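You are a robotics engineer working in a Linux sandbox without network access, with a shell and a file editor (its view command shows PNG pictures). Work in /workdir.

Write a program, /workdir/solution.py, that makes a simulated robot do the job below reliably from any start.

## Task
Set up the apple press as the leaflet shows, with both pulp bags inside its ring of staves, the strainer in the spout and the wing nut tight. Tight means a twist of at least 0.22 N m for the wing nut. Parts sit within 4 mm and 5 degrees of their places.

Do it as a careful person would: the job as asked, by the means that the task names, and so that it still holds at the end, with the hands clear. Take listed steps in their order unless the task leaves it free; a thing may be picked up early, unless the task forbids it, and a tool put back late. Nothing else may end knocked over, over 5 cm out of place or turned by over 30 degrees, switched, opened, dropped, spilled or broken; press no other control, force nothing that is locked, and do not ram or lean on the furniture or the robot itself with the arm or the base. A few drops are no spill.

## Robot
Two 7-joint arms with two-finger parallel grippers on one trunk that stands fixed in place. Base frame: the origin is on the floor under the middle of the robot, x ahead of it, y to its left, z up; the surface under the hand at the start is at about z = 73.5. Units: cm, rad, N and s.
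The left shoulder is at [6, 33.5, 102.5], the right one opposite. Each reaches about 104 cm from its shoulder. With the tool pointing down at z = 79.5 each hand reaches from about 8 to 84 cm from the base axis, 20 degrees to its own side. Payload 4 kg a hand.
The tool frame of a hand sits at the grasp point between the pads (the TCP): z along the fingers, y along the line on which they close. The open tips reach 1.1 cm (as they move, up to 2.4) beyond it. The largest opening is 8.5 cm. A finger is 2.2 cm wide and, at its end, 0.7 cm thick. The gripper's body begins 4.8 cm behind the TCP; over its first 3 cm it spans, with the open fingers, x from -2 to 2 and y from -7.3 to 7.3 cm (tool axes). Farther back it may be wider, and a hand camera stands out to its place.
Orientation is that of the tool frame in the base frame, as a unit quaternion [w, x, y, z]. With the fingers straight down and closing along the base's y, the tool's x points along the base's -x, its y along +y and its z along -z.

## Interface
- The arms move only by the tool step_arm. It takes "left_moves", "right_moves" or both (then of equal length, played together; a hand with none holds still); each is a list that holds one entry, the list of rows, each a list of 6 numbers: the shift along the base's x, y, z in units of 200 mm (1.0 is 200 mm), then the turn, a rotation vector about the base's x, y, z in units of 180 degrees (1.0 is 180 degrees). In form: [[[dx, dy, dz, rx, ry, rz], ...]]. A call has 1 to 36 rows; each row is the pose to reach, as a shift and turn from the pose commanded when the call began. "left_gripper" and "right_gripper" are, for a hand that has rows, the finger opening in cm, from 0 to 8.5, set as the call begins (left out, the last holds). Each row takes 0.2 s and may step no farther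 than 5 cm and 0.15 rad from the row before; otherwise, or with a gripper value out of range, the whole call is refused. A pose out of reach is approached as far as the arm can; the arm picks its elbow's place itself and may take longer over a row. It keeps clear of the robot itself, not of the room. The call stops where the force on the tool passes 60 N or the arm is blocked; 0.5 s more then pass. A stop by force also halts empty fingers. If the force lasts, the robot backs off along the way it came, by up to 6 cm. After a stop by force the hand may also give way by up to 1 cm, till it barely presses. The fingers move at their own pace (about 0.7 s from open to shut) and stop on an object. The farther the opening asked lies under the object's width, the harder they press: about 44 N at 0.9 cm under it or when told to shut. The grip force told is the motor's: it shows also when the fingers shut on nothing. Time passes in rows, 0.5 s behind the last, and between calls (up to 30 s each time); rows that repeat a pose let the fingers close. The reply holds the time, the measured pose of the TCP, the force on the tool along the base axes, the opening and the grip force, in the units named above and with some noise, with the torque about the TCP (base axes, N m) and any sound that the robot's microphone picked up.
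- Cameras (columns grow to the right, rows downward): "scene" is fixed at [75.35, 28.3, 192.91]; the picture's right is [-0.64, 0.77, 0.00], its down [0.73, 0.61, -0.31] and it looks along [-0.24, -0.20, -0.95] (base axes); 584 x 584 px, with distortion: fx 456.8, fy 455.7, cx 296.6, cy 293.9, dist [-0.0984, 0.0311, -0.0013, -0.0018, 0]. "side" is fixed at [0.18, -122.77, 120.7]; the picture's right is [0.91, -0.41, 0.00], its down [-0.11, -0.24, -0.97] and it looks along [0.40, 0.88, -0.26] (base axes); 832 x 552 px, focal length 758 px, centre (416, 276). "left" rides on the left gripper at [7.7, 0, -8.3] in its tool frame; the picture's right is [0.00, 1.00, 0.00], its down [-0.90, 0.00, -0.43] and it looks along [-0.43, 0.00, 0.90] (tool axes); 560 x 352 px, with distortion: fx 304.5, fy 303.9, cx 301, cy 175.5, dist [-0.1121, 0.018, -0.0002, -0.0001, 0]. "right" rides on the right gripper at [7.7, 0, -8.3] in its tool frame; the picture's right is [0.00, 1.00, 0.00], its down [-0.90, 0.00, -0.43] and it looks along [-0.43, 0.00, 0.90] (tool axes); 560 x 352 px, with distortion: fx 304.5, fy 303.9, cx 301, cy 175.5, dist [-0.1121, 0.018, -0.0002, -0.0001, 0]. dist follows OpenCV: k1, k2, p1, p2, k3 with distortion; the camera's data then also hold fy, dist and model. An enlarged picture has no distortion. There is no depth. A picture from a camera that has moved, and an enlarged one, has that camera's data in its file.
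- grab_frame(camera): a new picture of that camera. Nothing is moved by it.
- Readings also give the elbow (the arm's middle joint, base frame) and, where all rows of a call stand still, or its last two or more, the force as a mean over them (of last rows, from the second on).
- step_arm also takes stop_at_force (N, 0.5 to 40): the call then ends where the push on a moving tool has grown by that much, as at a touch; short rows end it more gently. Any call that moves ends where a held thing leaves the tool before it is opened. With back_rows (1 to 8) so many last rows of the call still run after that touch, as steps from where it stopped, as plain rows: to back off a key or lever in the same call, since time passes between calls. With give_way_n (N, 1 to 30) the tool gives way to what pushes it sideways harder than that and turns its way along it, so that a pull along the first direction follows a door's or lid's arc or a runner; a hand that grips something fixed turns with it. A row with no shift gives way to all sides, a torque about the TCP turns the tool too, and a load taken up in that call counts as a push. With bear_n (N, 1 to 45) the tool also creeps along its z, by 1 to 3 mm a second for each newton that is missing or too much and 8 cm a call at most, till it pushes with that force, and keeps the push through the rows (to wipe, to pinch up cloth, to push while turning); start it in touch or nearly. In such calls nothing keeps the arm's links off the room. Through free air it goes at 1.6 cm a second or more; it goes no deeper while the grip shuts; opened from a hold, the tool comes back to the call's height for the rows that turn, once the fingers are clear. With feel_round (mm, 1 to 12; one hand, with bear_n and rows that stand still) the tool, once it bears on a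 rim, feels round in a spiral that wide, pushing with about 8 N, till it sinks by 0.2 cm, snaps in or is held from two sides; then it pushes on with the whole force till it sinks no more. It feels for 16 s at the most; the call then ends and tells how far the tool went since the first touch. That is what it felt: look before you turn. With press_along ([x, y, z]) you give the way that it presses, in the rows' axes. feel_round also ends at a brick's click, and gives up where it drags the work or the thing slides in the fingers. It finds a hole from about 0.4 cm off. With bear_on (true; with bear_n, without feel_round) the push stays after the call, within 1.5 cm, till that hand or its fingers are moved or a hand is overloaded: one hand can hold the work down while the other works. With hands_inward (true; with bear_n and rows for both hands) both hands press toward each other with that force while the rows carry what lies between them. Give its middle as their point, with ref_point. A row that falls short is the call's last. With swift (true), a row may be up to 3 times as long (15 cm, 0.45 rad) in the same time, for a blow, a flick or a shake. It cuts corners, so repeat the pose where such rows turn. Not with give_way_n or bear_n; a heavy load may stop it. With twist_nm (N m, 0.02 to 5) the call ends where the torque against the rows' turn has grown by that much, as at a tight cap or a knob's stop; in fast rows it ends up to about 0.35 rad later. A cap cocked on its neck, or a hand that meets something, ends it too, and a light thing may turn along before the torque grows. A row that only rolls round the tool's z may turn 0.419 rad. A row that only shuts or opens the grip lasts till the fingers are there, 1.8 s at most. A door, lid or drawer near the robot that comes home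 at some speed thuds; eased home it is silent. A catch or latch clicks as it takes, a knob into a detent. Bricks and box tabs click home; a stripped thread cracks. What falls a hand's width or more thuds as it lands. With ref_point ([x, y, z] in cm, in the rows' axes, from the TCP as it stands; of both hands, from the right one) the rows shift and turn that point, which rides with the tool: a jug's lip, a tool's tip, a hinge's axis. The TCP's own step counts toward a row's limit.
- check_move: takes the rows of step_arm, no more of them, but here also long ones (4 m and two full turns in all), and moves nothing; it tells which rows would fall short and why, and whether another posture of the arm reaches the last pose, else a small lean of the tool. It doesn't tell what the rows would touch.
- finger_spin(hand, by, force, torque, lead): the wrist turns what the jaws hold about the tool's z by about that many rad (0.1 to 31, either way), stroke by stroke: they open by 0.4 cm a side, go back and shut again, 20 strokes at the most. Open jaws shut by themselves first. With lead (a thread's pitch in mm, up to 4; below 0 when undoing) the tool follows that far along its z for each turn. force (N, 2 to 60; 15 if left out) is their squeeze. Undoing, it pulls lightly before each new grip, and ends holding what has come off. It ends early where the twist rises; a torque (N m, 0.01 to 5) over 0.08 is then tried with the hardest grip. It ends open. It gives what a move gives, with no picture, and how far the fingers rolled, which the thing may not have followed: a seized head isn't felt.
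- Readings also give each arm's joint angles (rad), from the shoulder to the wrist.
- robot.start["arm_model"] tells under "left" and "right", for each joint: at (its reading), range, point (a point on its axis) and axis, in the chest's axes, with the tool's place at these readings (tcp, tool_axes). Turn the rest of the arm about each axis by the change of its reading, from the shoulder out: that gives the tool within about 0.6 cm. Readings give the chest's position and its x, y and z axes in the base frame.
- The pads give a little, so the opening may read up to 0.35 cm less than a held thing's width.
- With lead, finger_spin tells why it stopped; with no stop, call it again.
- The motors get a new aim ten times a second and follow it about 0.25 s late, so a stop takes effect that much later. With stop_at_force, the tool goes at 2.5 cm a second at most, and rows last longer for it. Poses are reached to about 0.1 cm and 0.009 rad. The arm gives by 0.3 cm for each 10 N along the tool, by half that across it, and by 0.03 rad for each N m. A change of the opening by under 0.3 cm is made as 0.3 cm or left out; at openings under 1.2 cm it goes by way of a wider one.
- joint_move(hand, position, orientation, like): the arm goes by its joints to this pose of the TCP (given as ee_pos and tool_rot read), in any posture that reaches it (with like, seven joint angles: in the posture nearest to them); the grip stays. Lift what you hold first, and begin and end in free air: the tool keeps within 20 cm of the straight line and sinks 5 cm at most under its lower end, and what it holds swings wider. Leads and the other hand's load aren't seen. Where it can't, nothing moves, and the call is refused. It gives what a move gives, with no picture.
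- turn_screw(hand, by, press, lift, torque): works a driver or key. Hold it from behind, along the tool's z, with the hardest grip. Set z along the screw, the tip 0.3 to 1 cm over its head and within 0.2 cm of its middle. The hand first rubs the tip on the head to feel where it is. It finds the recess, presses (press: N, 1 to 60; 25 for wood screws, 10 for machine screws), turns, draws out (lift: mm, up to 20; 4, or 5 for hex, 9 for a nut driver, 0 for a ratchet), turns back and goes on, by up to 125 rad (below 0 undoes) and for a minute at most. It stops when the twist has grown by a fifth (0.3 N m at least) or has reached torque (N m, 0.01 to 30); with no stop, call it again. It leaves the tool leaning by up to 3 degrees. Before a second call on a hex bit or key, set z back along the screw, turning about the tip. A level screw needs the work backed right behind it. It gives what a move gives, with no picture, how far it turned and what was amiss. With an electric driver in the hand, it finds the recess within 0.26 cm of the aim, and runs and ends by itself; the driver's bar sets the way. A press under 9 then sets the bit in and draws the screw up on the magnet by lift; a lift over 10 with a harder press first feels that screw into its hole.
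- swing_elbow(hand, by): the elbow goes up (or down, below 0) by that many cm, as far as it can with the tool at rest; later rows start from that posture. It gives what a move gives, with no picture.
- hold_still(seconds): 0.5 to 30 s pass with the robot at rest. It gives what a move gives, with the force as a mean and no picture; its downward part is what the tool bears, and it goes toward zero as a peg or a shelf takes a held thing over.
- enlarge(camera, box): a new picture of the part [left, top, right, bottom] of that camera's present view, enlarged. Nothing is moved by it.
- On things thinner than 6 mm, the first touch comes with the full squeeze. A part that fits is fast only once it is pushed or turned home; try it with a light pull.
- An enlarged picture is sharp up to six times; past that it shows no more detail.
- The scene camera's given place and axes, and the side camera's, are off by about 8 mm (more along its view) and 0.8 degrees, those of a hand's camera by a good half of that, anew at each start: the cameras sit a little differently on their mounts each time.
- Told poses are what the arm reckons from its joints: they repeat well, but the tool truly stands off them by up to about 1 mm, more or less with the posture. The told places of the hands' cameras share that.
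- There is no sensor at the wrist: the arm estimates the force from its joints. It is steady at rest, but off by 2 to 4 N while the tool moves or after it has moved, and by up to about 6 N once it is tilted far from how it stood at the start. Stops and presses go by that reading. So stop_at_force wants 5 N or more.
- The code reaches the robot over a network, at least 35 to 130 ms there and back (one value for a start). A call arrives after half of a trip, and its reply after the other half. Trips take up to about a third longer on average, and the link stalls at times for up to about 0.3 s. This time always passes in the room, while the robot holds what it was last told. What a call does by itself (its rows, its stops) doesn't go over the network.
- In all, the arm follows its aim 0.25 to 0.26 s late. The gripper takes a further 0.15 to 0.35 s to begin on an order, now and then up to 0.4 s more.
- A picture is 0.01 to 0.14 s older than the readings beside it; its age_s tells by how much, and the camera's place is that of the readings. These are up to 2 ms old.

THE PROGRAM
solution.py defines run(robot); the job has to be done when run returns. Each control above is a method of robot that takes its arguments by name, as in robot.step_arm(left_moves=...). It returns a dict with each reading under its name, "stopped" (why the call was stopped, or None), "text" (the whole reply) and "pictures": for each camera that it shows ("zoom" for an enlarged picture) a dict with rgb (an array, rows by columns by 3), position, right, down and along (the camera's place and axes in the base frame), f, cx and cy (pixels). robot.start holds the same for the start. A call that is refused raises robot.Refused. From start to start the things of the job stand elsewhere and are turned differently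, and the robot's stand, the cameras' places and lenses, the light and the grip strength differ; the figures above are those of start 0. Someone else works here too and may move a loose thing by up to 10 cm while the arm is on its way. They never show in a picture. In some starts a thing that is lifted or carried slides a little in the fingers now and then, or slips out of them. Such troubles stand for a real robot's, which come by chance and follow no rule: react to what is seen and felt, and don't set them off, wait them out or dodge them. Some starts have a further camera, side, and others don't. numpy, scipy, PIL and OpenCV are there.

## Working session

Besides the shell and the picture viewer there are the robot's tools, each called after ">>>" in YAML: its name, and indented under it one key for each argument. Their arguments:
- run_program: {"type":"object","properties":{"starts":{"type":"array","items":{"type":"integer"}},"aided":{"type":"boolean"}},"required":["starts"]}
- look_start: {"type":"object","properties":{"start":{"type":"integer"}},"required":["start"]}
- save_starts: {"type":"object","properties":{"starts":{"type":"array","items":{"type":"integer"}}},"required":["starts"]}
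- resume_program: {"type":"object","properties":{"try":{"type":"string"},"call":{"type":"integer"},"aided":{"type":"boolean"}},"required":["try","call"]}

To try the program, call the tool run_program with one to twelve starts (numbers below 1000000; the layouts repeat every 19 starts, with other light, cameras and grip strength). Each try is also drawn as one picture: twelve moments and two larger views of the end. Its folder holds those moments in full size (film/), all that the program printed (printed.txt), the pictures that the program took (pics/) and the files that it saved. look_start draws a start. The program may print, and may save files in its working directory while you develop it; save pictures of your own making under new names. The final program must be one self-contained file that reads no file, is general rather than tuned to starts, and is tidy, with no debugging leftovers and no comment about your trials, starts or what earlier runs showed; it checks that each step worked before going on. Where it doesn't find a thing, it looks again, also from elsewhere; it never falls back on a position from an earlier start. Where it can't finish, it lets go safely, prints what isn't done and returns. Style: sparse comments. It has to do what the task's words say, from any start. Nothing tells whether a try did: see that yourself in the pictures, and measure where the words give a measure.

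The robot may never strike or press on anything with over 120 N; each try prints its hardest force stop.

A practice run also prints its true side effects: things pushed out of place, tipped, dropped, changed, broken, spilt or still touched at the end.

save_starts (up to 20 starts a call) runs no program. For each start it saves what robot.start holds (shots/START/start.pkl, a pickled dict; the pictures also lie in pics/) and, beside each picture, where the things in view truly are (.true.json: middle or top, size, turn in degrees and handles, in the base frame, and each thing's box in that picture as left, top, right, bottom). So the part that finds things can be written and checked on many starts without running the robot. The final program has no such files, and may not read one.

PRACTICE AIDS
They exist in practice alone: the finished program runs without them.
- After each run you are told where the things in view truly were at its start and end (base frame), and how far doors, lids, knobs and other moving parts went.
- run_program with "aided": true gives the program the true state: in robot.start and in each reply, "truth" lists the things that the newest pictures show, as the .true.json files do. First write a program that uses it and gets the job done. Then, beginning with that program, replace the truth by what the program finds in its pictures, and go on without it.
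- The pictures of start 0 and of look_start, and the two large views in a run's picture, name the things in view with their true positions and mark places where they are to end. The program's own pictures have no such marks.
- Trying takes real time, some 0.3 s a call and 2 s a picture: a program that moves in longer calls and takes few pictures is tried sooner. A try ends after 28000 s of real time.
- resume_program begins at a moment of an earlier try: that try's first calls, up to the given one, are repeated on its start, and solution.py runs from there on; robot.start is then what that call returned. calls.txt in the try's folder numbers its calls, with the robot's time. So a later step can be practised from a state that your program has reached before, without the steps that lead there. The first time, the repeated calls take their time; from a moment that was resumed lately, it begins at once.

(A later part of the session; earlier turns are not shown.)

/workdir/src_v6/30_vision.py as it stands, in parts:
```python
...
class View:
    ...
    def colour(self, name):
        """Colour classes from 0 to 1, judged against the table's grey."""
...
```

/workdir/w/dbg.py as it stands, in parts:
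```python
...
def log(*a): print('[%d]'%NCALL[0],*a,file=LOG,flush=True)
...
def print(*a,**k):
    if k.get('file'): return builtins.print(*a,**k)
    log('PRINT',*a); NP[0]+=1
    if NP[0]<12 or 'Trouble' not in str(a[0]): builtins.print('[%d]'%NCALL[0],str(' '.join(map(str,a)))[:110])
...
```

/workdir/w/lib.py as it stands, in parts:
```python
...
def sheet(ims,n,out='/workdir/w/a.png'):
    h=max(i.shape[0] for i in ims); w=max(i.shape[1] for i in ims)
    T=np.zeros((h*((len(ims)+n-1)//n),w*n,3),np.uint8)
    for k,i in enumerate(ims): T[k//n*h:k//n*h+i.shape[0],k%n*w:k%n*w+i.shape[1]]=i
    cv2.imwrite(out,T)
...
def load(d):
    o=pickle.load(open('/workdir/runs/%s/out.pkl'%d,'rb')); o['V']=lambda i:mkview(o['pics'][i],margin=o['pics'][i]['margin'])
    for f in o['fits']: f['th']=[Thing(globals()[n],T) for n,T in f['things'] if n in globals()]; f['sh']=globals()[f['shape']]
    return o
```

>>> run_program:
  starts: [100,101,102,103,104,105,106,107,108,109]
  aided: false

```text
start 100: the program ran to its end; ended at 1472 s after 653 calls; force stops 0; side effects: none; picture: runs/035_start100/film.png
truly, at the start (base frame, cm): apple press pan middle [45.6, 14.6, 83.4], turned -176.0 degrees; beech stave middle [38.3, 38.7, 79.6], turned 4.0 degrees; beech stave middle [43.7, 39.1, 79.6], turned 4.0 degrees; beech stave middle [49.1, 39.5, 79.6], turned 4.0 degrees; beech stave middle [38.7, 33.5, 79.6], turned 4.0 degrees; beech stave middle [44.1, 33.9, 79.6], turned 4.0 degrees; beech stave middle [49.4, 34.3, 79.6], turned 4.0 degrees; beech stave middle [46.3, -3.0, 79.6], turned -5.0 degrees; beech stave middle [51.7, -3.5, 79.6], turned -5.0 degrees; beech stave middle [57.1, -4.0, 79.6], turned -5.0 degrees; beech stave middle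 [45.9, -8.2, 79.6], turned -5.0 degrees; beech stave middle [51.2, -8.7, 79.6], turned -5.0 degrees; beech stave middle [56.6, -9.2, 79.6], turned -5.0 degrees; apple pulp bag middle [27.4, 46.0, 76.5], turned -92.0 degrees; apple pulp bag middle [35.6, 67.0, 76.5], turned 75.0 degrees; top hoop middle [51.6, -24.1, 74.4], turned 176.0 degrees
truly, at the end (base frame, cm): apple press pan middle [45.6, 14.6, 83.4], turned -176.0 degrees; beech stave middle [39.8, 14.5, 84.0], turned 79.0 degrees; beech stave middle [40.1, 11.3, 84.0], turned -71.0 degrees; beech stave middle [51.6, 12.3, 84.0], turned 79.0 degrees; beech stave middle [41.2, 17.3, 84.0], turned 49.0 degrees; beech stave middle [43.7, 19.1, 84.0], turned 19.0 degrees; beech stave middle [47.7, 7.7, 84.0], turned -161.0 degrees; beech stave middle [41.8, 8.8, 84.0], turned -41.0 degrees; beech stave middle [44.6, 7.5, 84.0], turned 169.0 degrees; beech stave middle [50.3, 9.5, 84.0], turned -131.0 degrees; beech stave middle [46.8, 19.3, 84.0], turned 169.0 degrees; beech stave middle [49.7, 17.9, 84.0], turned -41.0 degrees; beech stave middle [51.4, 15.3, 84.0], turned -71.0 degrees; apple pulp bag middle [42.9, 13.0, 81.5], turned -177.0 degrees; apple pulp bag middle [48.6, 13.4, 81.5], turned 1.0 degrees; spout strainer middle [44.8, 25.4, 80.4], turned 4.0 degrees
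[485] Trouble: the wing nut was missed
[652] done

start 101: the program ran to its end; ended at 1312 s after 585 calls; force stops 0; side effects: none; picture: runs/035_start101/film.png
truly, at the start (base frame, cm): apple press pan middle [52.3, 3.2, 83.4], turned -83.0 degrees; beech stave middle [55.6, 26.5, 79.6], turned -11.0 degrees; beech stave middle [60.9, 25.5, 79.6], turned -11.0 degrees; beech stave middle [66.2, 24.5, 79.6], turned -11.0 degrees; beech stave middle [54.7, 21.4, 79.6], turned -11.0 degrees; beech stave middle [60.0, 20.4, 79.6], turned -11.0 degrees; beech stave middle [65.3, 19.4, 79.6], turned -11.0 degrees; beech stave middle [50.0, -16.8, 79.6], turned 7.0 degrees; beech stave middle [55.3, -16.1, 79.6], turned 7.0 degrees; beech stave middle [60.7, -15.4, 79.6], turned 7.0 degrees; beech stave middle [50.7, -22.0, 79.6], turned 7.0 degrees; beech stave middle [56.0, -21.3, 79.6], turned 7.0 degrees; beech stave middle [61.4, -20.6, 79.6], turned 7.0 degrees; apple pulp bag middle [28.4, 5.1, 76.5], turned 126.0 degrees; apple pulp bag middle [34.7, 40.2, 76.5], turned 25.0 degrees; spout strainer middle [36.5, 29.6, 75.8], turned -97.0 degrees
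truly, at the end (base frame, cm): apple press pan middle [52.3, 3.2, 83.4], turned -83.0 degrees; beech stave middle [52.7, -2.6, 84.0], turned 172.0 degrees; beech stave middle [55.8, -2.3, 84.0], turned -158.0 degrees; beech stave middle [59.5, 2.5, 84.0], turned -98.0 degrees; beech stave middle [57.2, 8.0, 84.0], turned -38.0 degrees; beech stave middle [59.1, 5.6, 84.0], turned -68.0 degrees; beech stave middle [58.3, -0.4, 84.0], turned -128.0 degrees; beech stave middle [47.6, 4.1, 84.0], turned 82.0 degrees; beech stave middle [48.0, 1.1, 84.0], turned 112.0 degrees; beech stave middle [49.8, -1.4, 84.0], turned 142.0 degrees; beech stave middle [48.8, 7.0, 84.0], turned 52.0 degrees; beech stave middle [51.3, 8.8, 84.0], turned 22.0 degrees; beech stave middle [54.4, 9.2, 84.0], turned 172.0 degrees; apple pulp bag middle [54.0, 0.4, 81.5], turned -80.0 degrees; apple pulp bag middle [53.1, 6.1, 81.5], turned 95.0 degrees; spout strainer middle [41.6, 1.9, 80.4], turned 97.0 degrees
[582] done

start 102: the program ran to its end; ended at 1388 s after 645 calls; force stops 0; side effects: none; picture: runs/035_start102/film.png
truly, at the start (base frame, cm): apple press pan middle [67.5, 2.8, 83.4], turned -95.0 degrees; beech stave middle [67.7, 33.7, 79.6], turned -21.0 degrees; beech stave middle [72.7, 31.8, 79.6], turned -21.0 degrees; beech stave middle [77.7, 29.8, 79.6], turned -21.0 degrees; beech stave middle [65.8, 28.9, 79.6], turned -21.0 degrees; beech stave middle [70.8, 26.9, 79.6], turned -21.0 degrees; beech stave middle [75.8, 24.9, 79.6], turned -21.0 degrees; beech stave middle [64.2, -15.3, 79.6], turned -2.0 degrees; beech stave middle [69.6, -15.5, 79.6], turned -2.0 degrees; beech stave middle [75.0, -15.7, 79.6], turned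 -2.0 degrees; beech stave middle [64.0, -20.5, 79.6], turned -2.0 degrees; beech stave middle [69.4, -20.7, 79.6], turned -2.0 degrees; beech stave middle [74.8, -20.9, 79.6], turned -2.0 degrees; apple pulp bag middle [51.0, 37.1, 76.5], turned 95.0 degrees; apple pulp bag middle [56.8, 50.6, 76.5], turned -44.0 degrees; spout strainer middle [49.9, 21.2, 75.8], turned -96.0 degrees
truly, at the end (base frame, cm): apple press pan middle [67.5, 2.8, 83.4], turned -95.0 degrees; beech stave middle [67.6, 8.6, 84.0], turned 10.0 degrees; beech stave middle [66.6, -2.9, 84.0], turned -20.0 degrees; beech stave middle [73.3, 6.6, 84.0], turned -50.0 degrees; beech stave middle [62.7, 1.7, 84.0], turned 100.0 degrees; beech stave middle [64.1, -1.1, 84.0], turned -50.0 degrees; beech stave middle [70.7, 8.4, 84.0], turned -20.0 degrees; beech stave middle [63.1, 4.8, 84.0], turned 70.0 degrees; beech stave middle [69.7, -3.1, 84.0], turned 10.0 degrees; beech stave middle [74.3, 0.7, 84.0], turned 70.0 degrees; beech stave middle [74.6, 3.8, 84.0], turned -80.0 degrees; beech stave middle [64.8, 7.3, 84.0], turned 40.0 degrees; beech stave middle [72.5, -1.9, 84.0], turned 40.0 degrees; apple pulp bag middle [69.2, 5.5, 81.5], turned 82.0 degrees; apple pulp bag middle [68.5, -0.3, 81.5], turned -94.0 degrees; spout strainer middle [56.7, 3.7, 80.4], turned 85.0 degrees
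[639] done

start 103: the program ran to its end; ended at 1452 s after 634 calls; force stops 0; side effects: none; picture: runs/035_start103/film.png
truly, at the start (base frame, cm): apple press pan middle [54.7, 4.0, 83.4], turned -94.0 degrees; beech stave middle [44.0, 25.5, 79.6], turned -5.0 degrees; beech stave middle [49.4, 25.1, 79.6], turned -5.0 degrees; beech stave middle [54.8, 24.7, 79.6], turned -5.0 degrees; beech stave middle [43.6, 20.4, 79.6], turned -5.0 degrees; beech stave middle [49.0, 19.9, 79.6], turned -5.0 degrees; beech stave middle [54.4, 19.5, 79.6], turned -5.0 degrees; beech stave middle [41.2, -18.3, 79.6], turned 8.0 degrees; beech stave middle [46.5, -17.6, 79.6], turned 8.0 degrees; beech stave middle [51.9, -16.8, 79.6], turned 8.0 degrees; beech stave middle [41.9, -23.5, 79.6], turned 8.0 degrees; beech stave middle [47.3, -22.7, 79.6], turned 8.0 degrees; beech stave middle [52.6, -21.9, 79.6], turned 8.0 degrees; apple pulp bag middle [75.5, 32.0, 76.5], turned 71.0 degrees; apple pulp bag middle [40.1, 45.5, 76.5], turned -20.0 degrees; spout strainer middle [33.3, 21.7, 75.8], turned -96.0 degrees
truly, at the end (base frame, cm): apple press pan middle [54.7, 4.0, 83.4], turned -94.0 degrees; beech stave middle [57.9, 9.6, 84.0], turned -19.0 degrees; beech stave middle [60.5, 7.8, 84.0], turned -49.0 degrees; beech stave middle [59.9, -0.6, 84.0], turned -139.0 degrees; beech stave middle [54.0, -1.8, 84.0], turned -18.0 degrees; beech stave middle [57.1, -2.0, 84.0], turned 11.0 degrees; beech stave middle [61.6, 1.9, 84.0], turned -108.0 degrees; beech stave middle [52.0, 8.4, 84.0], turned -138.0 degrees; beech stave middle [54.8, 9.7, 84.0], turned -169.0 degrees; beech stave middle [61.8, 5.0, 84.0], turned -79.0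 degrees; beech stave middle [50.3, 5.8, 84.0], turned 71.0 degrees; beech stave middle [50.1, 2.7, 84.0], turned 101.0 degrees; beech stave middle [51.4, -0.1, 84.0], turned 131.0 degrees; apple pulp bag middle [56.4, 6.7, 81.5], turned 83.0 degrees; apple pulp bag middle [55.9, 1.0, 81.5], turned -91.0 degrees; spout strainer middle [44.0, 4.7, 80.4], turned 86.0 degrees
[379] Trouble: the hoop slipped out of the fingers
[424] Trouble: the plate slipped out of the fingers
[632] done

start 104: the program ran to its end; ended at 1398 s after 602 calls; force stops 0; side effects: none; picture: runs/035_start104/film.png
truly, at the start (base frame, cm): apple press pan middle [60.9, -0.4, 83.4], turned -82.0 degrees; beech stave middle [61.8, 26.8, 79.6], turned -30.0 degrees; beech stave middle [66.5, 24.1, 79.6], turned -30.0 degrees; beech stave middle [71.2, 21.5, 79.6], turned -30.0 degrees; beech stave middle [59.2, 22.3, 79.6], turned -30.0 degrees; beech stave middle [63.9, 19.6, 79.6], turned -30.0 degrees; beech stave middle [68.6, 16.9, 79.6], turned -30.0 degrees; beech stave middle [50.6, -19.0, 79.6], turned -31.0 degrees; beech stave middle [55.2, -21.8, 79.6], turned -31.0 degrees; beech stave middle [59.8, -24.6, 79.6], turned -31.0 degrees; beech stave middle [47.9, -23.5, 79.6], turned -31.0 degrees; beech stave middle [52.5, -26.3, 79.6], turned -31.0 degrees; beech stave middle [57.1, -29.1, 79.6], turned -31.0 degrees; apple pulp bag middle [44.7, 31.5, 76.5], turned 57.0 degrees; apple pulp bag middle [52.9, 42.9, 76.5], turned -174.0 degrees; spout strainer middle [41.9, 16.4, 75.8], turned -98.0 degrees
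truly, at the end (base frame, cm): apple press pan middle [60.9, -0.5, 83.4], turned -82.0 degrees; beech stave middle [59.8, 5.2, 84.0], turned -157.0 degrees; beech stave middle [62.8, 5.6, 84.0], turned -7.0 degrees; beech stave middle [67.6, 2.0, 84.0], turned -67.0 degrees; beech stave middle [56.1, 0.5, 84.0], turned 83.0 degrees; beech stave middle [61.3, -6.2, 84.0], turned -8.0 degrees; beech stave middle [65.7, 4.5, 84.0], turned -37.0 degrees; beech stave middle [58.5, -5.1, 84.0], turned -37.0 degrees; beech stave middle [64.4, -5.8, 84.0], turned -157.0 degrees; beech stave middle [68.0, -1.1, 84.0], turned -98.0 degrees; beech stave middle [56.6, -2.6, 84.0], turned -67.0 degrees; beech stave middle [57.3, 3.3, 84.0], turned -127.0 degrees; beech stave middle [66.9, -4.0, 84.0], turned -127.0 degrees; apple pulp bag middle [62.6, -3.3, 81.5], turned -79.0 degrees; apple pulp bag middle [61.8, 2.5, 81.5], turned 96.0 degrees; spout strainer middle [50.2, -1.9, 80.4], turned 98.0 degrees
[600] done

start 105: the program ran to its end; ended at 1336 s after 582 calls; force stops 0; side effects: none; picture: runs/035_start105/film.png
truly, at the start (base frame, cm): apple press pan middle [51.0, 9.9, 83.4], turned -96.0 degrees; beech stave middle [44.8, 36.7, 79.6], turned 2.0 degrees; beech stave middle [50.2, 36.9, 79.6], turned 2.0 degrees; beech stave middle [55.6, 37.0, 79.6], turned 2.0 degrees; beech stave middle [44.9, 31.5, 79.6], turned 2.0 degrees; beech stave middle [50.3, 31.7, 79.6], turned 2.0 degrees; beech stave middle [55.7, 31.8, 79.6], turned 2.0 degrees; beech stave middle [48.6, -9.4, 79.6], turned -1.0 degrees; beech stave middle [54.0, -9.5, 79.6], turned -1.0 degrees; beech stave middle [59.4, -9.5, 79.6], turned -1.0 degrees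; beech stave middle [48.5, -14.6, 79.6], turned -1.0 degrees; beech stave middle [53.9, -14.7, 79.6], turned -1.0 degrees; beech stave middle [59.3, -14.7, 79.6], turned -1.0 degrees; apple pulp bag middle [34.4, 46.6, 76.5], turned -125.0 degrees; apple pulp bag middle [40.0, 58.5, 76.5], turned -162.0 degrees; spout strainer middle [35.7, 35.5, 75.8], turned -85.0 degrees
truly, at the end (base frame, cm): apple press pan middle [51.0, 9.9, 83.4], turned -96.0 degrees; beech stave middle [50.1, 4.2, 84.0], turned -21.0 degrees; beech stave middle [53.2, 3.8, 84.0], turned -171.0 degrees; beech stave middle [56.0, 5.1, 84.0], turned -141.0 degrees; beech stave middle [56.9, 13.5, 84.0], turned -51.0 degrees; beech stave middle [58.2, 10.7, 84.0], turned -81.0 degrees; beech stave middle [57.8, 7.6, 84.0], turned -111.0 degrees; beech stave middle [48.5, 14.4, 84.0], turned 39.0 degrees; beech stave middle [51.3, 15.7, 84.0], turned 9.0 degrees; beech stave middle [54.4, 15.3, 84.0], turned -21.0 degrees; beech stave middle [46.6, 11.9, 84.0], turned -111.0 degrees; beech stave middle [46.3, 8.8, 84.0], turned -81.0 degrees; beech stave middle [47.6, 6.0, 84.0], turned -51.0 degrees; apple pulp bag middle [52.7, 12.6, 81.5], turned 81.0 degrees; apple pulp bag middle [51.9, 6.8, 81.5], turned -95.0 degrees; spout strainer middle [40.3, 11.0, 80.4], turned -96.0 degrees
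[581] done

start 106: the program ran to its end; ended at 1391 s after 621 calls; force stops 0; side effects: none; picture: runs/035_start106/film.png
truly, at the start (base frame, cm): apple press pan middle [63.1, 8.7, 83.4], turned 92.0 degrees; beech stave middle [70.6, 33.1, 79.6], turned -19.0 degrees; beech stave middle [75.7, 31.3, 79.6], turned -19.0 degrees; beech stave middle [80.8, 29.6, 79.6], turned -19.0 degrees; beech stave middle [68.9, 28.1, 79.6], turned -19.0 degrees; beech stave middle [74.1, 26.4, 79.6], turned -19.0 degrees; beech stave middle [79.2, 24.6, 79.6], turned -19.0 degrees; beech stave middle [62.1, -8.6, 79.6], turned -10.0 degrees; beech stave middle [67.4, -9.6, 79.6], turned -10.0 degrees; beech stave middle [72.7, -10.5, 79.6], turned -10.0 degrees; beech stave middle [61.2, -13.8, 79.6], turned -10.0 degrees; beech stave middle [66.5, -14.7, 79.6], turned -10.0 degrees; beech stave middle [71.8, -15.6, 79.6], turned -10.0 degrees; apple pulp bag middle [76.3, 49.8, 76.5], turned 163.0 degrees; apple pulp bag middle [55.1, 44.7, 76.5], turned -8.0 degrees; spout strainer middle [46.2, 28.6, 75.8], turned -93.0 degrees
truly, at the end (base frame, cm): apple press pan middle [63.1, 8.7, 83.4], turned 92.0 degrees; beech stave middle [60.6, 2.8, 84.0], turned -13.0 degrees; beech stave middle [63.6, 2.9, 84.0], turned 16.0 degrees; beech stave middle [67.8, 7.3, 84.0], turned -103.0 degrees; beech stave middle [63.3, 14.5, 84.0], turned -13.0 degrees; beech stave middle [66.0, 13.0, 84.0], turned -43.0 degrees; beech stave middle [67.7, 10.3, 84.0], turned -73.0 degrees; beech stave middle [57.6, 12.7, 84.0], turned 47.0 degrees; beech stave middle [60.2, 14.3, 84.0], turned 17.0 degrees; beech stave middle [66.3, 4.5, 84.0],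 turned 47.0 degrees; beech stave middle [56.1, 10.0, 84.0], turned -103.0 degrees; beech stave middle [56.2, 6.9, 84.0], turned 107.0 degrees; beech stave middle [57.8, 4.3, 84.0], turned -43.0 degrees; apple pulp bag middle [61.9, 11.5, 81.5], turned 90.0 degrees; apple pulp bag middle [62.2, 5.7, 81.5], turned -85.0 degrees; spout strainer middle [73.9, 9.1, 80.4], turned 92.0 degrees
[392] Trouble: the hoop slipped out of the fingers
[618] done

start 107: the program ran to its end; ended at 1361 s after 599 calls; force stops 0; side effects: none; picture: runs/035_start107/film.png
truly, at the start (base frame, cm): apple press pan middle [55.9, -0.7, 83.4], turned -82.0 degrees; beech stave middle [53.1, 24.0, 79.6], turned -11.0 degrees; beech stave middle [58.4, 22.9, 79.6], turned -11.0 degrees; beech stave middle [63.7, 21.8, 79.6], turned -11.0 degrees; beech stave middle [52.1, 18.9, 79.6], turned -11.0 degrees; beech stave middle [57.4, 17.8, 79.6], turned -11.0 degrees; beech stave middle [62.7, 16.7, 79.6], turned -11.0 degrees; beech stave middle [49.5, -18.2, 79.6], turned 3.0 degrees; beech stave middle [54.9, -17.9, 79.6], turned 3.0 degrees; beech stave middle [60.3, -17.6, 79.6], turned 3.0 degrees; beech stave middle [49.7, -23.4, 79.6], turned 3.0 degrees; beech stave middle [55.1, -23.1, 79.6], turned 3.0 degrees; beech stave middle [60.5, -22.8, 79.6], turned 3.0 degrees; apple pulp bag middle [42.0, 32.4, 76.5], turned -152.0 degrees; apple pulp bag middle [39.9, 51.1, 76.5], turned 66.0 degrees; spout strainer middle [39.2, 22.3, 75.8], turned -92.0 degrees
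truly, at the end (base frame, cm): apple press pan middle [55.9, -0.7, 83.4], turned -82.0 degrees; beech stave middle [51.6, -2.8, 84.0], turned -66.0 degrees; beech stave middle [52.3, 3.1, 84.0], turned 53.0 degrees; beech stave middle [62.6, 1.9, 84.0], turned -67.0 degrees; beech stave middle [53.5, -5.2, 84.0], turned -37.0 degrees; beech stave middle [60.7, 4.3, 84.0], turned -37.0 degrees; beech stave middle [63.0, -1.2, 84.0], turned -97.0 degrees; beech stave middle [54.7, 5.0, 84.0], turned -157.0 degrees; beech stave middle [57.8, 5.4, 84.0], turned -7.0 degrees; beech stave middle [61.9, -4.1, 84.0], turned 53.0 degrees; beech stave middle [51.1, 0.2, 84.0], turned 83.0 degrees; beech stave middle [56.4, -6.4, 84.0], turned 173.0 degrees; beech stave middle [59.5, -6.0, 84.0], turned 23.0 degrees; apple pulp bag middle [56.9, 2.4, 81.5], turned 96.0 degrees; apple pulp bag middle [57.5, -3.4, 81.5], turned -81.0 degrees; spout strainer middle [45.2, -2.2, 80.4], turned 98.0 degrees
[598] done

start 108: the program ran to its end; ended at 1785 s after 612 calls; force stops 0; side effects: none; picture: runs/035_start108/film.png
truly, at the start (base frame, cm): apple press pan middle [64.4, 13.7, 83.4], turned -92.0 degrees; beech stave middle [59.3, 34.9, 79.6], turned 11.0 degrees; beech stave middle [64.6, 35.9, 79.6], turned 11.0 degrees; beech stave middle [69.9, 37.0, 79.6], turned 11.0 degrees; beech stave middle [60.3, 29.8, 79.6], turned 11.0 degrees; beech stave middle [65.6, 30.8, 79.6], turned 11.0 degrees; beech stave middle [70.9, 31.9, 79.6], turned 11.0 degrees; beech stave middle [60.7, -3.1, 79.6], turned -18.0 degrees; beech stave middle [65.8, -4.8, 79.6], turned -18.0 degrees; beech stave middle [71.0, -6.5, 79.6], turned -18.0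 degrees; beech stave middle [59.1, -8.1, 79.6], turned -18.0 degrees; beech stave middle [64.2, -9.8, 79.6], turned -18.0 degrees; beech stave middle [69.4, -11.4, 79.6], turned -18.0 degrees; apple pulp bag middle [44.6, 45.7, 76.5], turned -31.0 degrees; apple pulp bag middle [45.7, 58.8, 76.5], turned -105.0 degrees; spout strainer middle [43.2, 30.6, 75.8], turned -116.0 degrees
truly, at the end (base frame, cm): apple press pan middle [64.4, 13.7, 83.4], turned -92.0 degrees; beech stave middle [59.3, 34.9, 79.6], turned 11.0 degrees; beech stave middle [64.6, 35.9, 79.6], turned 11.0 degrees; beech stave middle [69.9, 37.0, 79.6], turned 11.0 degrees; beech stave middle [60.3, 29.8, 79.6], turned 11.0 degrees; beech stave middle [65.6, 30.8, 79.6], turned 11.0 degrees; beech stave middle [70.9, 31.9, 79.6], turned 11.0 degrees; beech stave middle [60.7, -3.1, 79.6], turned -18.0 degrees; beech stave middle [65.8, -4.8, 79.6], turned -18.0 degrees; beech stave middle [71.0, -6.5, 79.6], turned -18.0 degrees; beech stave middle [59.1, -8.1, 79.6], turned -18.0 degrees; beech stave middle [64.2, -9.8, 79.6], turned -18.0 degrees; beech stave middle [69.4, -11.4, 79.6], turned -18.0 degrees; apple pulp bag middle [44.6, 45.7, 76.5], turned -31.0 degrees; apple pulp bag middle [65.6, 10.8, 81.5], turned -90.0 degrees; spout strainer middle [53.6, 14.1, 80.4], turned 88.0 degrees
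[545] Trouble: the pulp bag slipped out of the fingers
[600] Stopped: there is no way to bring the pulp bag to its place
[603] ['1 x pulp bag not in place', '12 x stave not in place', '1 x hoop not in place', '1 x plate not in place', '1

start 109: the program ran to its end; ended at 1315 s after 580 calls; force stops 0; side effects: none; picture: runs/035_start109/film.png
truly, at the start (base frame, cm): apple press pan middle [49.6, 13.1, 83.4], turned -97.0 degrees; beech stave middle [43.8, 35.7, 79.6], turned 4.0 degrees; beech stave middle [49.2, 36.1, 79.6], turned 4.0 degrees; beech stave middle [54.5, 36.4, 79.6], turned 4.0 degrees; beech stave middle [44.1, 30.5, 79.6], turned 4.0 degrees; beech stave middle [49.5, 30.9, 79.6], turned 4.0 degrees; beech stave middle [54.9, 31.2, 79.6], turned 4.0 degrees; beech stave middle [45.1, -2.9, 79.6], turned 0.0 degrees; beech stave middle [50.5, -2.9, 79.6], turned 0.0 degrees; beech stave middle [55.9, -2.9, 79.6], turned 0.0 degrees; beech stave middle [45.1, -8.1, 79.6], turned 0.0 degrees; beech stave middle [50.5, -8.1, 79.6], turned 0.0 degrees; beech stave middle [55.9, -8.1, 79.6], turned 0.0 degrees; apple pulp bag middle [33.8, 48.4, 76.5], turned -33.0 degrees; apple pulp bag middle [49.6, 47.5, 76.5], turned 75.0 degrees; spout strainer middle [33.0, 34.5, 75.8], turned -93.0 degrees
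truly, at the end (base frame, cm): apple press pan middle [49.6, 13.1, 83.4], turned -97.0 degrees; beech stave middle [45.3, 15.2, 84.0], turned 67.0 degrees; beech stave middle [44.9, 12.2, 84.0], turned 97.0 degrees; beech stave middle [53.1, 18.5, 84.0], turned -22.0 degrees; beech stave middle [47.2, 17.7, 84.0], turned 38.0 degrees; beech stave middle [50.0, 18.9, 84.0], turned -172.0 degrees; beech stave middle [48.5, 7.4, 84.0], turned -22.0 degrees; beech stave middle [55.6, 16.6, 84.0], turned 128.0 degrees; beech stave middle [56.8, 13.7, 84.0], turned 97.0 degrees; beech stave middle [56.4, 10.7, 84.0], turned -112.0 degrees; beech stave middle [46.1, 9.3, 84.0], turned 128.0 degrees; beech stave middle [51.6, 7.0, 84.0], turned -172.0 degrees; beech stave middle [54.4, 8.2, 84.0], turned 37.0 degrees; apple pulp bag middle [51.4, 15.8, 81.5], turned 79.0 degrees; apple pulp bag middle [50.5, 10.1, 81.5], turned -96.0 degrees; spout strainer middle [38.9, 14.5, 80.4], turned -97.0 degrees
[578] done
```

```bash
cd /workdir; grep -E "PLAN|PRINT|LOCATED|LOWERED" runs/035_start108/log.txt | cut -c1-190 | head -70
```

```text
[245] LOCATED block (44.44 14.41 73.50 y100.5 t0.0) [44.44 14.41 75.3 ] table
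[277] LOCATED pulp bag (66.05 12.01 75.82 y-93.5 t21.8) [65.54 11.02 78.6 ] table
[520] LOCATED pulp bag (45.71 58.81 73.50 y-104.9 t0.0) [45.71 58.81 76.5 ] table
[520] PLAN strainer left cost 0.0 w 2.6 g 0 tray (43.31 30.55 78.88 y-26.0 t0.0) pull [0. 0.] -> pan (53.62 14.12 83.48 y178.0 t0.0) slack 0
[534] LOWERED strainer short 0.09 offset [ 0.02 -0.02  0.  ]
[537] PLAN pulp bag left cost 1.6 w 3.9 g 41 table (43.02 59.52 79.82 y-14.9 t20.0) pull [0. 0.] -> pan (62.73 10.95 84.82 y-2.0 t20.0) slack 0
[545] PRINT Trouble: the pulp bag slipped out of the fingers
[562] LOCATED pulp bag (39.65 54.78 75.50 y86.9 t90.0) [40.79 57.55 75.5 ] table
[562] PLAN pulp bag left cost 8.1 w 6.0 g 131 table (41.14 57.41 76.71 y157.6 t22.5) pull [0. 0.] -> air (48.72 1.24 91.50 y-172.5 t90.0) slack 0
[576] PLAN pulp bag right cost 2.3 w 3.9 g 41 air (46.59 -1.39 94.82 y30.0 t20.0) pull [0. 0.] -> pan (62.73 10.95 84.82 y-2.0 t20.0) slack 0
[597] LOWERED pulp bag short 0.29 offset [ 0.02 -0.    0.  ]
[600] PRINT Stopped: there is no way to bring the pulp bag to its place
[603] PRINT ['1 x pulp bag not in place', '12 x stave not in place', '1 x hoop not in place', '1 x plate not in place', '1 x block not in place', '1 x washer not in place', '1 x wing nut not
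```

View /workdir/runs/035_start108/film.png

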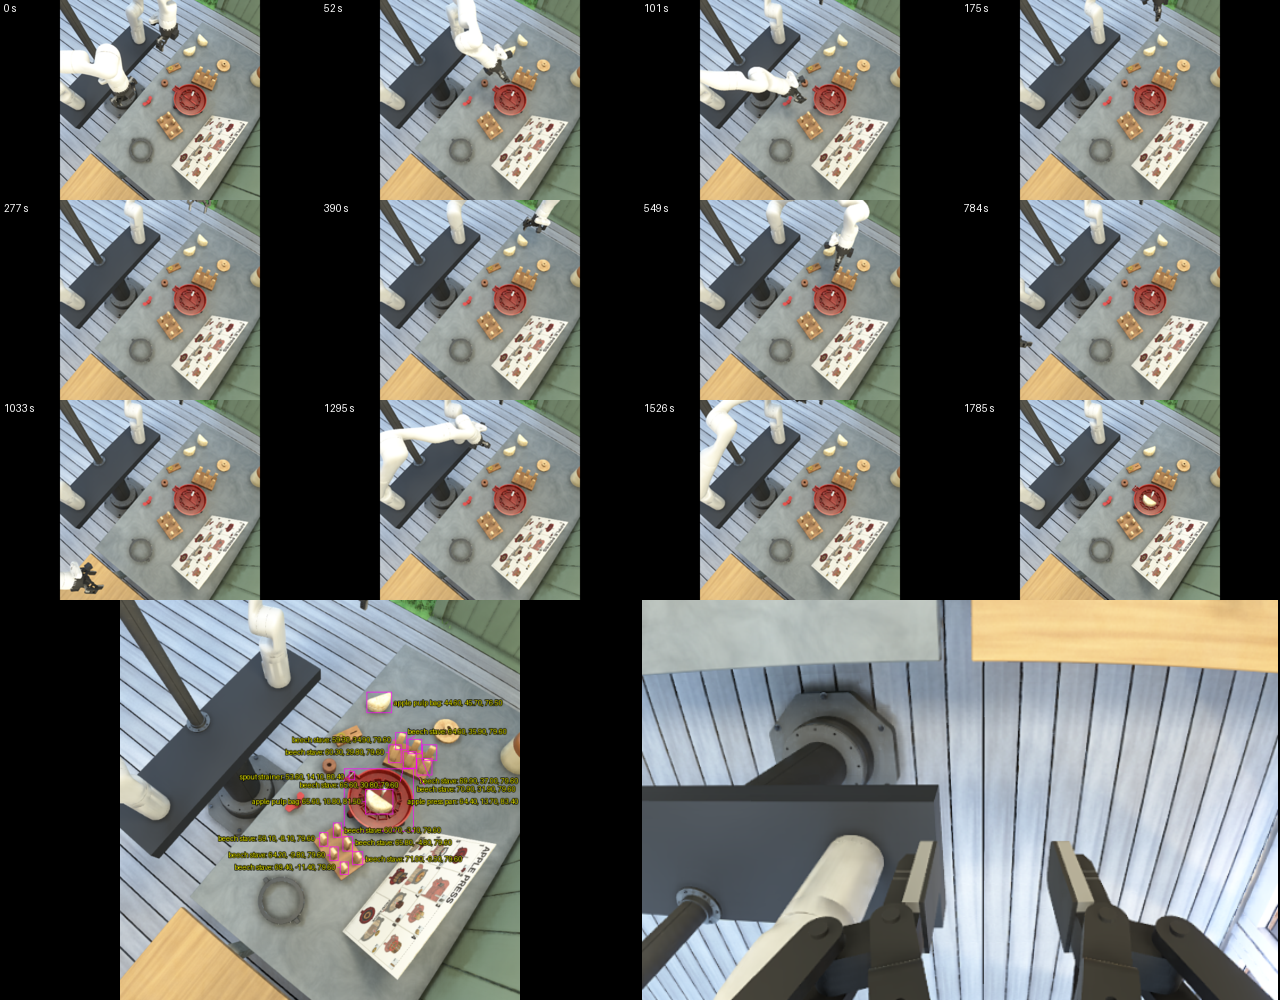

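```bash
cd /workdir; grep -E "search|MARK|LOCATE" runs/035_start108/log.txt | cut -c1-230 | head -40; cat w/multi.py; cat w/lib.py
```

```text
[20] search pan [0, 1] [('0.65', '(65.88 14.13 73.50 y-174.9 t0.0)')]
[44] search leaflet [0, 1] [('0.75', '(82.16 -5.40 73.50 y-4.0 t0.0)'), ('0.14', '(100.67 -35.09 73.50 y40.0 t0.0)')]
[44] search jug [0, 1] [('0.37', '(70.43 53.06 73.50 y0.0 t0.0)'), ('0.31', '(62.92 32.58 73.50 y0.0 t0.0)'), ('0.30', '(68.67 -8.43 73.50 y0.0 t0.0)')]
[44] search rack [0, 1] [('0.78', '(65.18 33.40 73.50 y11.5 t0.0)'), ('0.75', '(65.08 -7.18 73.50 y162.5 t0.0)'), ('0.31', '(68.95 48.46 73.50 y74.5 t0.0)')]
[44] search rack [0, 1] [('0.75', '(65.08 -7.18 73.50 y162.5 t0.0)'), ('0.31', '(68.95 48.46 73.50 y74.5 t0.0)'), ('0.29', '(41.11 32.01 73.50 y64.0 t0.0)')]
[44] search plate [0, 1] [('1.00', '(70.00 52.41 73.50 y0.0 t0.0)'), ('0.35', '(40.60 -2.79 73.50 y0.0 t0.0)'), ('0.26', '(42.17 27.78 73.50 y0.0 t0.0)')]
[44] search tray [0, 1] [('0.90', '(42.14 28.38 73.50 y64.0 t0.0)'), ('0.49', '(40.93 -52.71 73.50 y0.0 t0.0)'), ('0.42', '(44.42 17.15 73.50 y91.0 t0.0)')]
[44] search wing nut [0, 1] [('0.99', '(44.98 -2.89 74.90 y86.0 t90.0)'), ('0.23', '(74.47 12.95 74.90 y-79.1 t90.0)'), ('0.18', '(63.44 3.56 74.90 y114.6 t90.0)')]
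[44] search pulp bag [0, 1] [('0.50', '(40.77 -52.20 73.50 y-89.7 t0.0)'), ('0.46', '(44.93 14.96 73.50 y-8.5 t0.0)'), ('0.41', '(78.31 -52.02 73.50 y-90.4 t0.0)')]
[44] search pulp bag [0, 1] [('0.46', '(44.93 14.96 73.50 y-8.5 t0.0)'), ('0.41', '(79.09 -52.02 73.50 y-89.7 t0.0)'), ('0.41', '(72.05 -52.08 73.50 y-90.0 t0.0)')]
[44] search hoop [0, 1] [('0.65', '(58.97 -29.69 73.50 y-8.0 t0.0)'), ('0.42', '(23.62 29.44 73.50 y5.5 t0.0)'), ('0.36', '(23.89 -13.95 73.50 y1.0 t0.0)')]
[44] search block [0, 1] [('0.45', '(46.96 58.96 73.50 y0.0 t0.0)'), ('0.23', '(77.72 -52.51 73.50 y0.0 t0.0)'), ('0.22', '(66.81 -52.51 73.50 y0.0 t0.0)')]
[65] MARK l65
[65] LOCATE block (46.96 58.96 73.50 y0.0 t0.0)
[74] search block [28, 29] [('0.35', '(45.11 48.20 73.50 y0.0 t0.0)'), ('0.09', '(57.91 38.32 73.50 y0.0 t0.0)'), ('0.04', '(67.64 41.69 73.50 y0.0 t0.0)')]
[98] search block [40, 41] [('0.50', '(44.32 60.49 73.50 y0.0 t0.0)'), ('0.41', '(48.53 59.54 73.50 y0.0 t0.0)'), ('0.34', '(45.06 47.63 73.50 y0.0 t0.0)')]
[139] search block [60, 61] [('0.41', '(44.67 58.88 73.50 y0.0 t0.0)'), ('0.39', '(47.64 58.09 73.50 y0.0 t0.0)'), ('0.13', '(44.77 50.01 73.50 y0.0 t0.0)')]
[179] search block [80, 81] [('0.61', '(47.73 59.25 73.50 y0.0 t0.0)'), ('0.53', '(44.96 46.88 73.50 y0.0 t0.0)'), ('0.17', '(45.39 43.92 73.50 y0.0 t0.0)')]
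[220] search block [100, 101] [('0.33', '(45.88 58.21 73.50 y0.0 t0.0)'), ('0.23', '(53.74 93.68 73.50 y0.0 t0.0)'), ('0.13', '(90.67 59.25 73.50 y0.0 t0.0)')]
[237] search block [108, 109] [('0.99', '(44.56 14.35 73.50 y0.0 t0.0)'), ('0.10', '(55.26 34.12 73.50 y0.0 t0.0)'), ('0.09', '(57.13 28.32 73.50 y0.0 t0.0)')]
[245] LOCATED block (44.44 14.41 73.50 y100.5 t0.0) [44.44 14.41 75.3 ] table
[245] MARK l245
[245] LOCATE pulp bag (44.93 14.96 73.50 y-8.5 t0.0)
[253] search pulp bag [116, 117] [('0.23', '(60.48 26.19 73.50 y16.3 t0.0)'), ('0.23', '(60.81 -0.02 73.50 y-12.3 t0.0)'), ('0.19', '(56.08 30.49 73.50 y163.0 t0.0)')]
[277] LOCATED pulp bag (66.05 12.01 75.82 y-93.5 t21.8) [65.54 11.02 78.6 ] table
[277] MARK l277
[277] LOCATE pulp bag (40.77 -52.20 73.50 y-89.7 t0.0)
[287] search pulp bag [132, 133] [('0.30', '(38.17 -75.10 73.50 y0.5 t0.0)'), ('0.23', '(39.28 -53.15 73.50 y-91.0 t0.0)'), ('0.21', '(48.22 -53.15 73.50 y-89.8 t0.0)')]
[319] search pulp bag [148, 149] [('0.36', '(39.32 -57.17 73.50 y0.9 t0.0)'), ('0.21', '(53.15 -52.24 73.50 y-100.0 t0.0)'), ('0.19', '(44.25 -52.84 73.50 y-90.0 t0.0)')]
[351] search pulp bag [164, 165] [('0.39', '(44.98 -53.02 73.50 y-89.8 t0.0)'), ('0.21', '(86.87 -52.67 73.50 y-89.5 t0.0)'), ('0.20', '(77.95 -52.72 73.50 y-89.7 t0.0)')]
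[375] search pulp bag [176, 177] [('0.25', '(44.64 10.09 73.50 y-150.2 t0.0)'), ('0.17', '(55.46 -7.93 73.50 y79.0 t0.0)'), ('0.10', '(62.79 -13.29 73.50 y-113.0 t0.0)')]
[399] search pulp bag [188, 189] [('0.34', '(47.52 11.10 73.50 y-138.8 t0.0)'), ('0.28', '(47.34 -3.51 73.50 y20.0 t0.0)'), ('0.26', '(89.27 -28.39 73.50 y-41.0 t0.0)')]
[439] search pulp bag [208, 209] [('0.35', '(61.47 -0.44 73.50 y104.5 t0.0)'), ('0.28', '(56.93 -3.22 73.50 y-60.2 t0.0)'), ('0.23', '(60.53 25.80 73.50 y18.8 t0.0)')]
[485] search pulp bag [228, 229] [('0.40', '(45.09 27.68 73.50 y-21.0 t0.0)'), ('0.22', '(46.74 12.35 73.50 y-105.8 t0.0)'), ('0.21', '(81.38 12.45 73.50 y-79.5 t0.0)')]
[509] search pulp bag [240, 241] [('0.83', '(45.74 59.01 73.50 y-104.5 t0.0)'), ('0.82', '(44.56 45.74 73.50 y-30.8 t0.0)'), ('0.23', '(58.34 23.48 73.50 y-139.7 t0.0)')]
[520] LOCATED pulp bag (45.71 58.81 73.50 y-104.9 t0.0) [45.71 58.81 76.5 ] table
[520] MARK c520
[537] MARK c537
[545] MARK l545
[545] LOCATE pulp bag (45.71 58.83 78.47 y-104.7 t0.1)
import sys
from lib import *
ims=[]
for a in sys.argv[1:]:
    d,idx=a.split(':'); o=pickle.load(open(glob.glob('/workdir/runs/%s*/out.pkl'%d)[0] if '_' in d else d,'rb'))
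    for i in map(int,idx.split(',')):
        p=o['pics'][i]; v=mkview(p,margin=p['margin']); im=v.rgb[:,:,::-1].copy()
        for k,f in enumerate([f for f in o['fits'] if i in f['pics']][-3:]):
            for u in f['uv'][f['pics'].index(i)]: cv2.circle(im,(int(u[0]*16),int(u[1]*16)),12,[(0,255,0),(255,255,0),(255,0,255)][k],-1,cv2.LINE_AA,4)
        cv2.putText(im,'%s %d c%d'%(d,i,p['call']),(3,14),0,.5,(0,255,255),1); ims.append(im)
sheet(ims,3 if len(ims)!=4 else 2)
import glob,pickle,time
for _f in sorted(glob.glob('/workdir/src/*.py')): exec(compile(open(_f).read(),_f,'exec'))
np.set_printoptions(precision=3,suppress=True,linewidth=170)
def mkview(p,err=np.eye(4),gap=8.5,margin=.6): return View(p if p['rgb'].ndim==3 else dict(p,rgb=cv2.imdecode(p['rgb'],1)),p['tp'],p.get('gap',gap),p.get('err',err),margin)
def draw(v,items,k=1,im=None):
    if im is None:
        im=v.rgb[:,:,::-1].copy(); im[v.blocked>0]=im[v.blocked>0]*.6+np.array([80,0,0])
        im=cv2.resize(im,None,fx=k,fy=k,interpolation=cv2.INTER_CUBIC)
    for sh,T in items:
        P=v.edges(sh,T)[:,:3] if (sh.solids or len(sh.creases)) else apply(T,sh.cloud)
        for p in (v.project(P)+.5)*k-.5: cv2.circle(im,(int(p[0]*16),int(p[1]*16)),14,(0,255,0),-1,cv2.LINE_AA,4)
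    return im
def sheet(ims,n,out='/workdir/w/a.png'):
    h=max(i.shape[0] for i in ims); w=max(i.shape[1] for i in ims)
    T=np.zeros((h*((len(ims)+n-1)//n),w*n,3),np.uint8)
    for k,i in enumerate(ims): T[k//n*h:k//n*h+i.shape[0],k%n*w:k%n*w+i.shape[1]]=i
    cv2.imwrite(out,T)
def fmt(T): return '(%.2f %.2f %.2f %.1f)'%(*pos(T),np.degrees(yaw_of(T)))
import os
if os.path.exists('/workdir/w/a.png'): os.remove('/workdir/w/a.png')
def load(d):
    o=pickle.load(open('/workdir/runs/%s/out.pkl'%d,'rb')); o['V']=lambda i:mkview(o['pics'][i],margin=o['pics'][i]['margin'])
    for f in o['fits']: f['th']=[Thing(globals()[n],T) for n,T in f['things'] if n in globals()]; f['sh']=globals()[f['shape']]
    return o
```

```bash
cd /workdir/w; cat > /tmp/v.py <<'E'
from lib import *
o=load('035_start108'); ims=[]
for i in (3,4,7,8):
    v=o['V'](i); m=v.colour('warm'); ims+= [v.rgb[:,:,::-1], np.dstack([(m*255).astype(np.uint8)]*3)]
    r,g,b=np.log(v.img+6).transpose(2,0,1)
    grey = (r - b < 0.12) & (g > np.log(50)) & (g < np.log(215)) & (g - r < 0.25) & (v.blocked == 0)
    print(i,grey.sum(),[np.median(c[grey]) for c in (r-b,r-g,g)])
sheet(ims,2)
E
PYTHONPATH=. python /tmp/v.py; cat s3.py
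```

```text
from lib import *
ims=[]
for f in sorted(glob.glob('../runs/006_*/out.pkl'))+['../runs/007_start0/out.pkl']:
    o=pickle.load(open(f,'rb'))
    V=[mkview(p) for p in o.values()] if 'pics' not in o else [mkview(p,margin=.15) for p in [dict(p,err=o['extra'][s]) for p,s in zip(o['pics'],o['extra']['sides'])]]
    print(f[-10:-8],end=' '); things=[]; t=time.time()
    for sh,n in ((PAN,1),(LEAFLET,1),(RACK,2),(PLATE,1),(TRAY,1),(BAG,2),(JUG,1),(HOOP,1),(BLOCK,1),(LYING_NUT,1)):
        c,h={LEAFLET:((80,-10),(20,40)),JUG:((85,40),(25,40))}.get(sh,((52,12),(32,66)))
        r=search(V,sh,c,h,things,n+1); things+=[Thing(sh,T) for s,T in r[:n] if s>.3]
        print(sh.name[:4],'/'.join('%d'%(100*s) for s,T in r[:n+1]),end=' ')
        if sh is HOOP: print('%.2f'%fit(V,sh,r[0][1],spans=(.3,.2,.15))[1],end=' ')
    print('%.0fs'%(time.time()-t))
    X,Y=np.meshgrid(np.arange(100,15,-.3),np.arange(75,-55,-.3),indexing='ij'); P=np.dstack([X,Y,X*0+74.5])
    best=np.full(X.shape,1e9); im=np.zeros(X.shape+(3,),np.uint8)
    for v in V:
        d=np.where(v.sees(P),np.hypot(X-v.C[0],Y-v.C[1]),1e10); m=d<best; im[m]=v.look_up(v.rgb,P)[m][:,::-1]; best=np.minimum(best,d)
    for t in things:
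        for p in apply(t.T,t.shape.borders[:,[0,1,4]]): cv2.circle(im,(int((75-p[1])/.3),int((100-p[0])/.3)),1,(0,255,0),-1)
    ims.append(im)
sheet(ims,4)Traceback (most recent call last):
  File "/tmp/v.py", line 1, in <module>
    from lib import *
  File "/workdir/w/lib.py", line 2, in <module>
    for _f in sorted(glob.glob('/workdir/src/*.py')): exec(compile(open(_f).read(),_f,'exec'))
                                                      ~~~~^^^^^^^^^^^^^^^^^^^^^^^^^^^^^^^^^^^^
  File "/workdir/src/00_head.py", line 8, in <module>
    import cv2
ModuleNotFoundError: No module named 'cv2'
```

View /workdir/w/a.png

```text
The path /workdir/w/a.png does not exist. Please provide a valid path.
```

```bash
cd /workdir/w; echo $PYTHONPATH; PYTHONPATH=.:$PYTHONPATH python /tmp/v.py
```

```text
3 107876 [np.float32(-0.022294521), np.float32(-0.032559633), np.float32(5.2630672)]
4 61623 [np.float32(0.0036101341), np.float32(-0.02547121), np.float32(5.3127975)]
7 52442 [np.float32(-0.024779797), np.float32(-0.03364134), np.float32(5.3194942)]
8 50294 [np.float32(-0.06815791), np.float32(-0.04803157), np.float32(5.2214155)]
```

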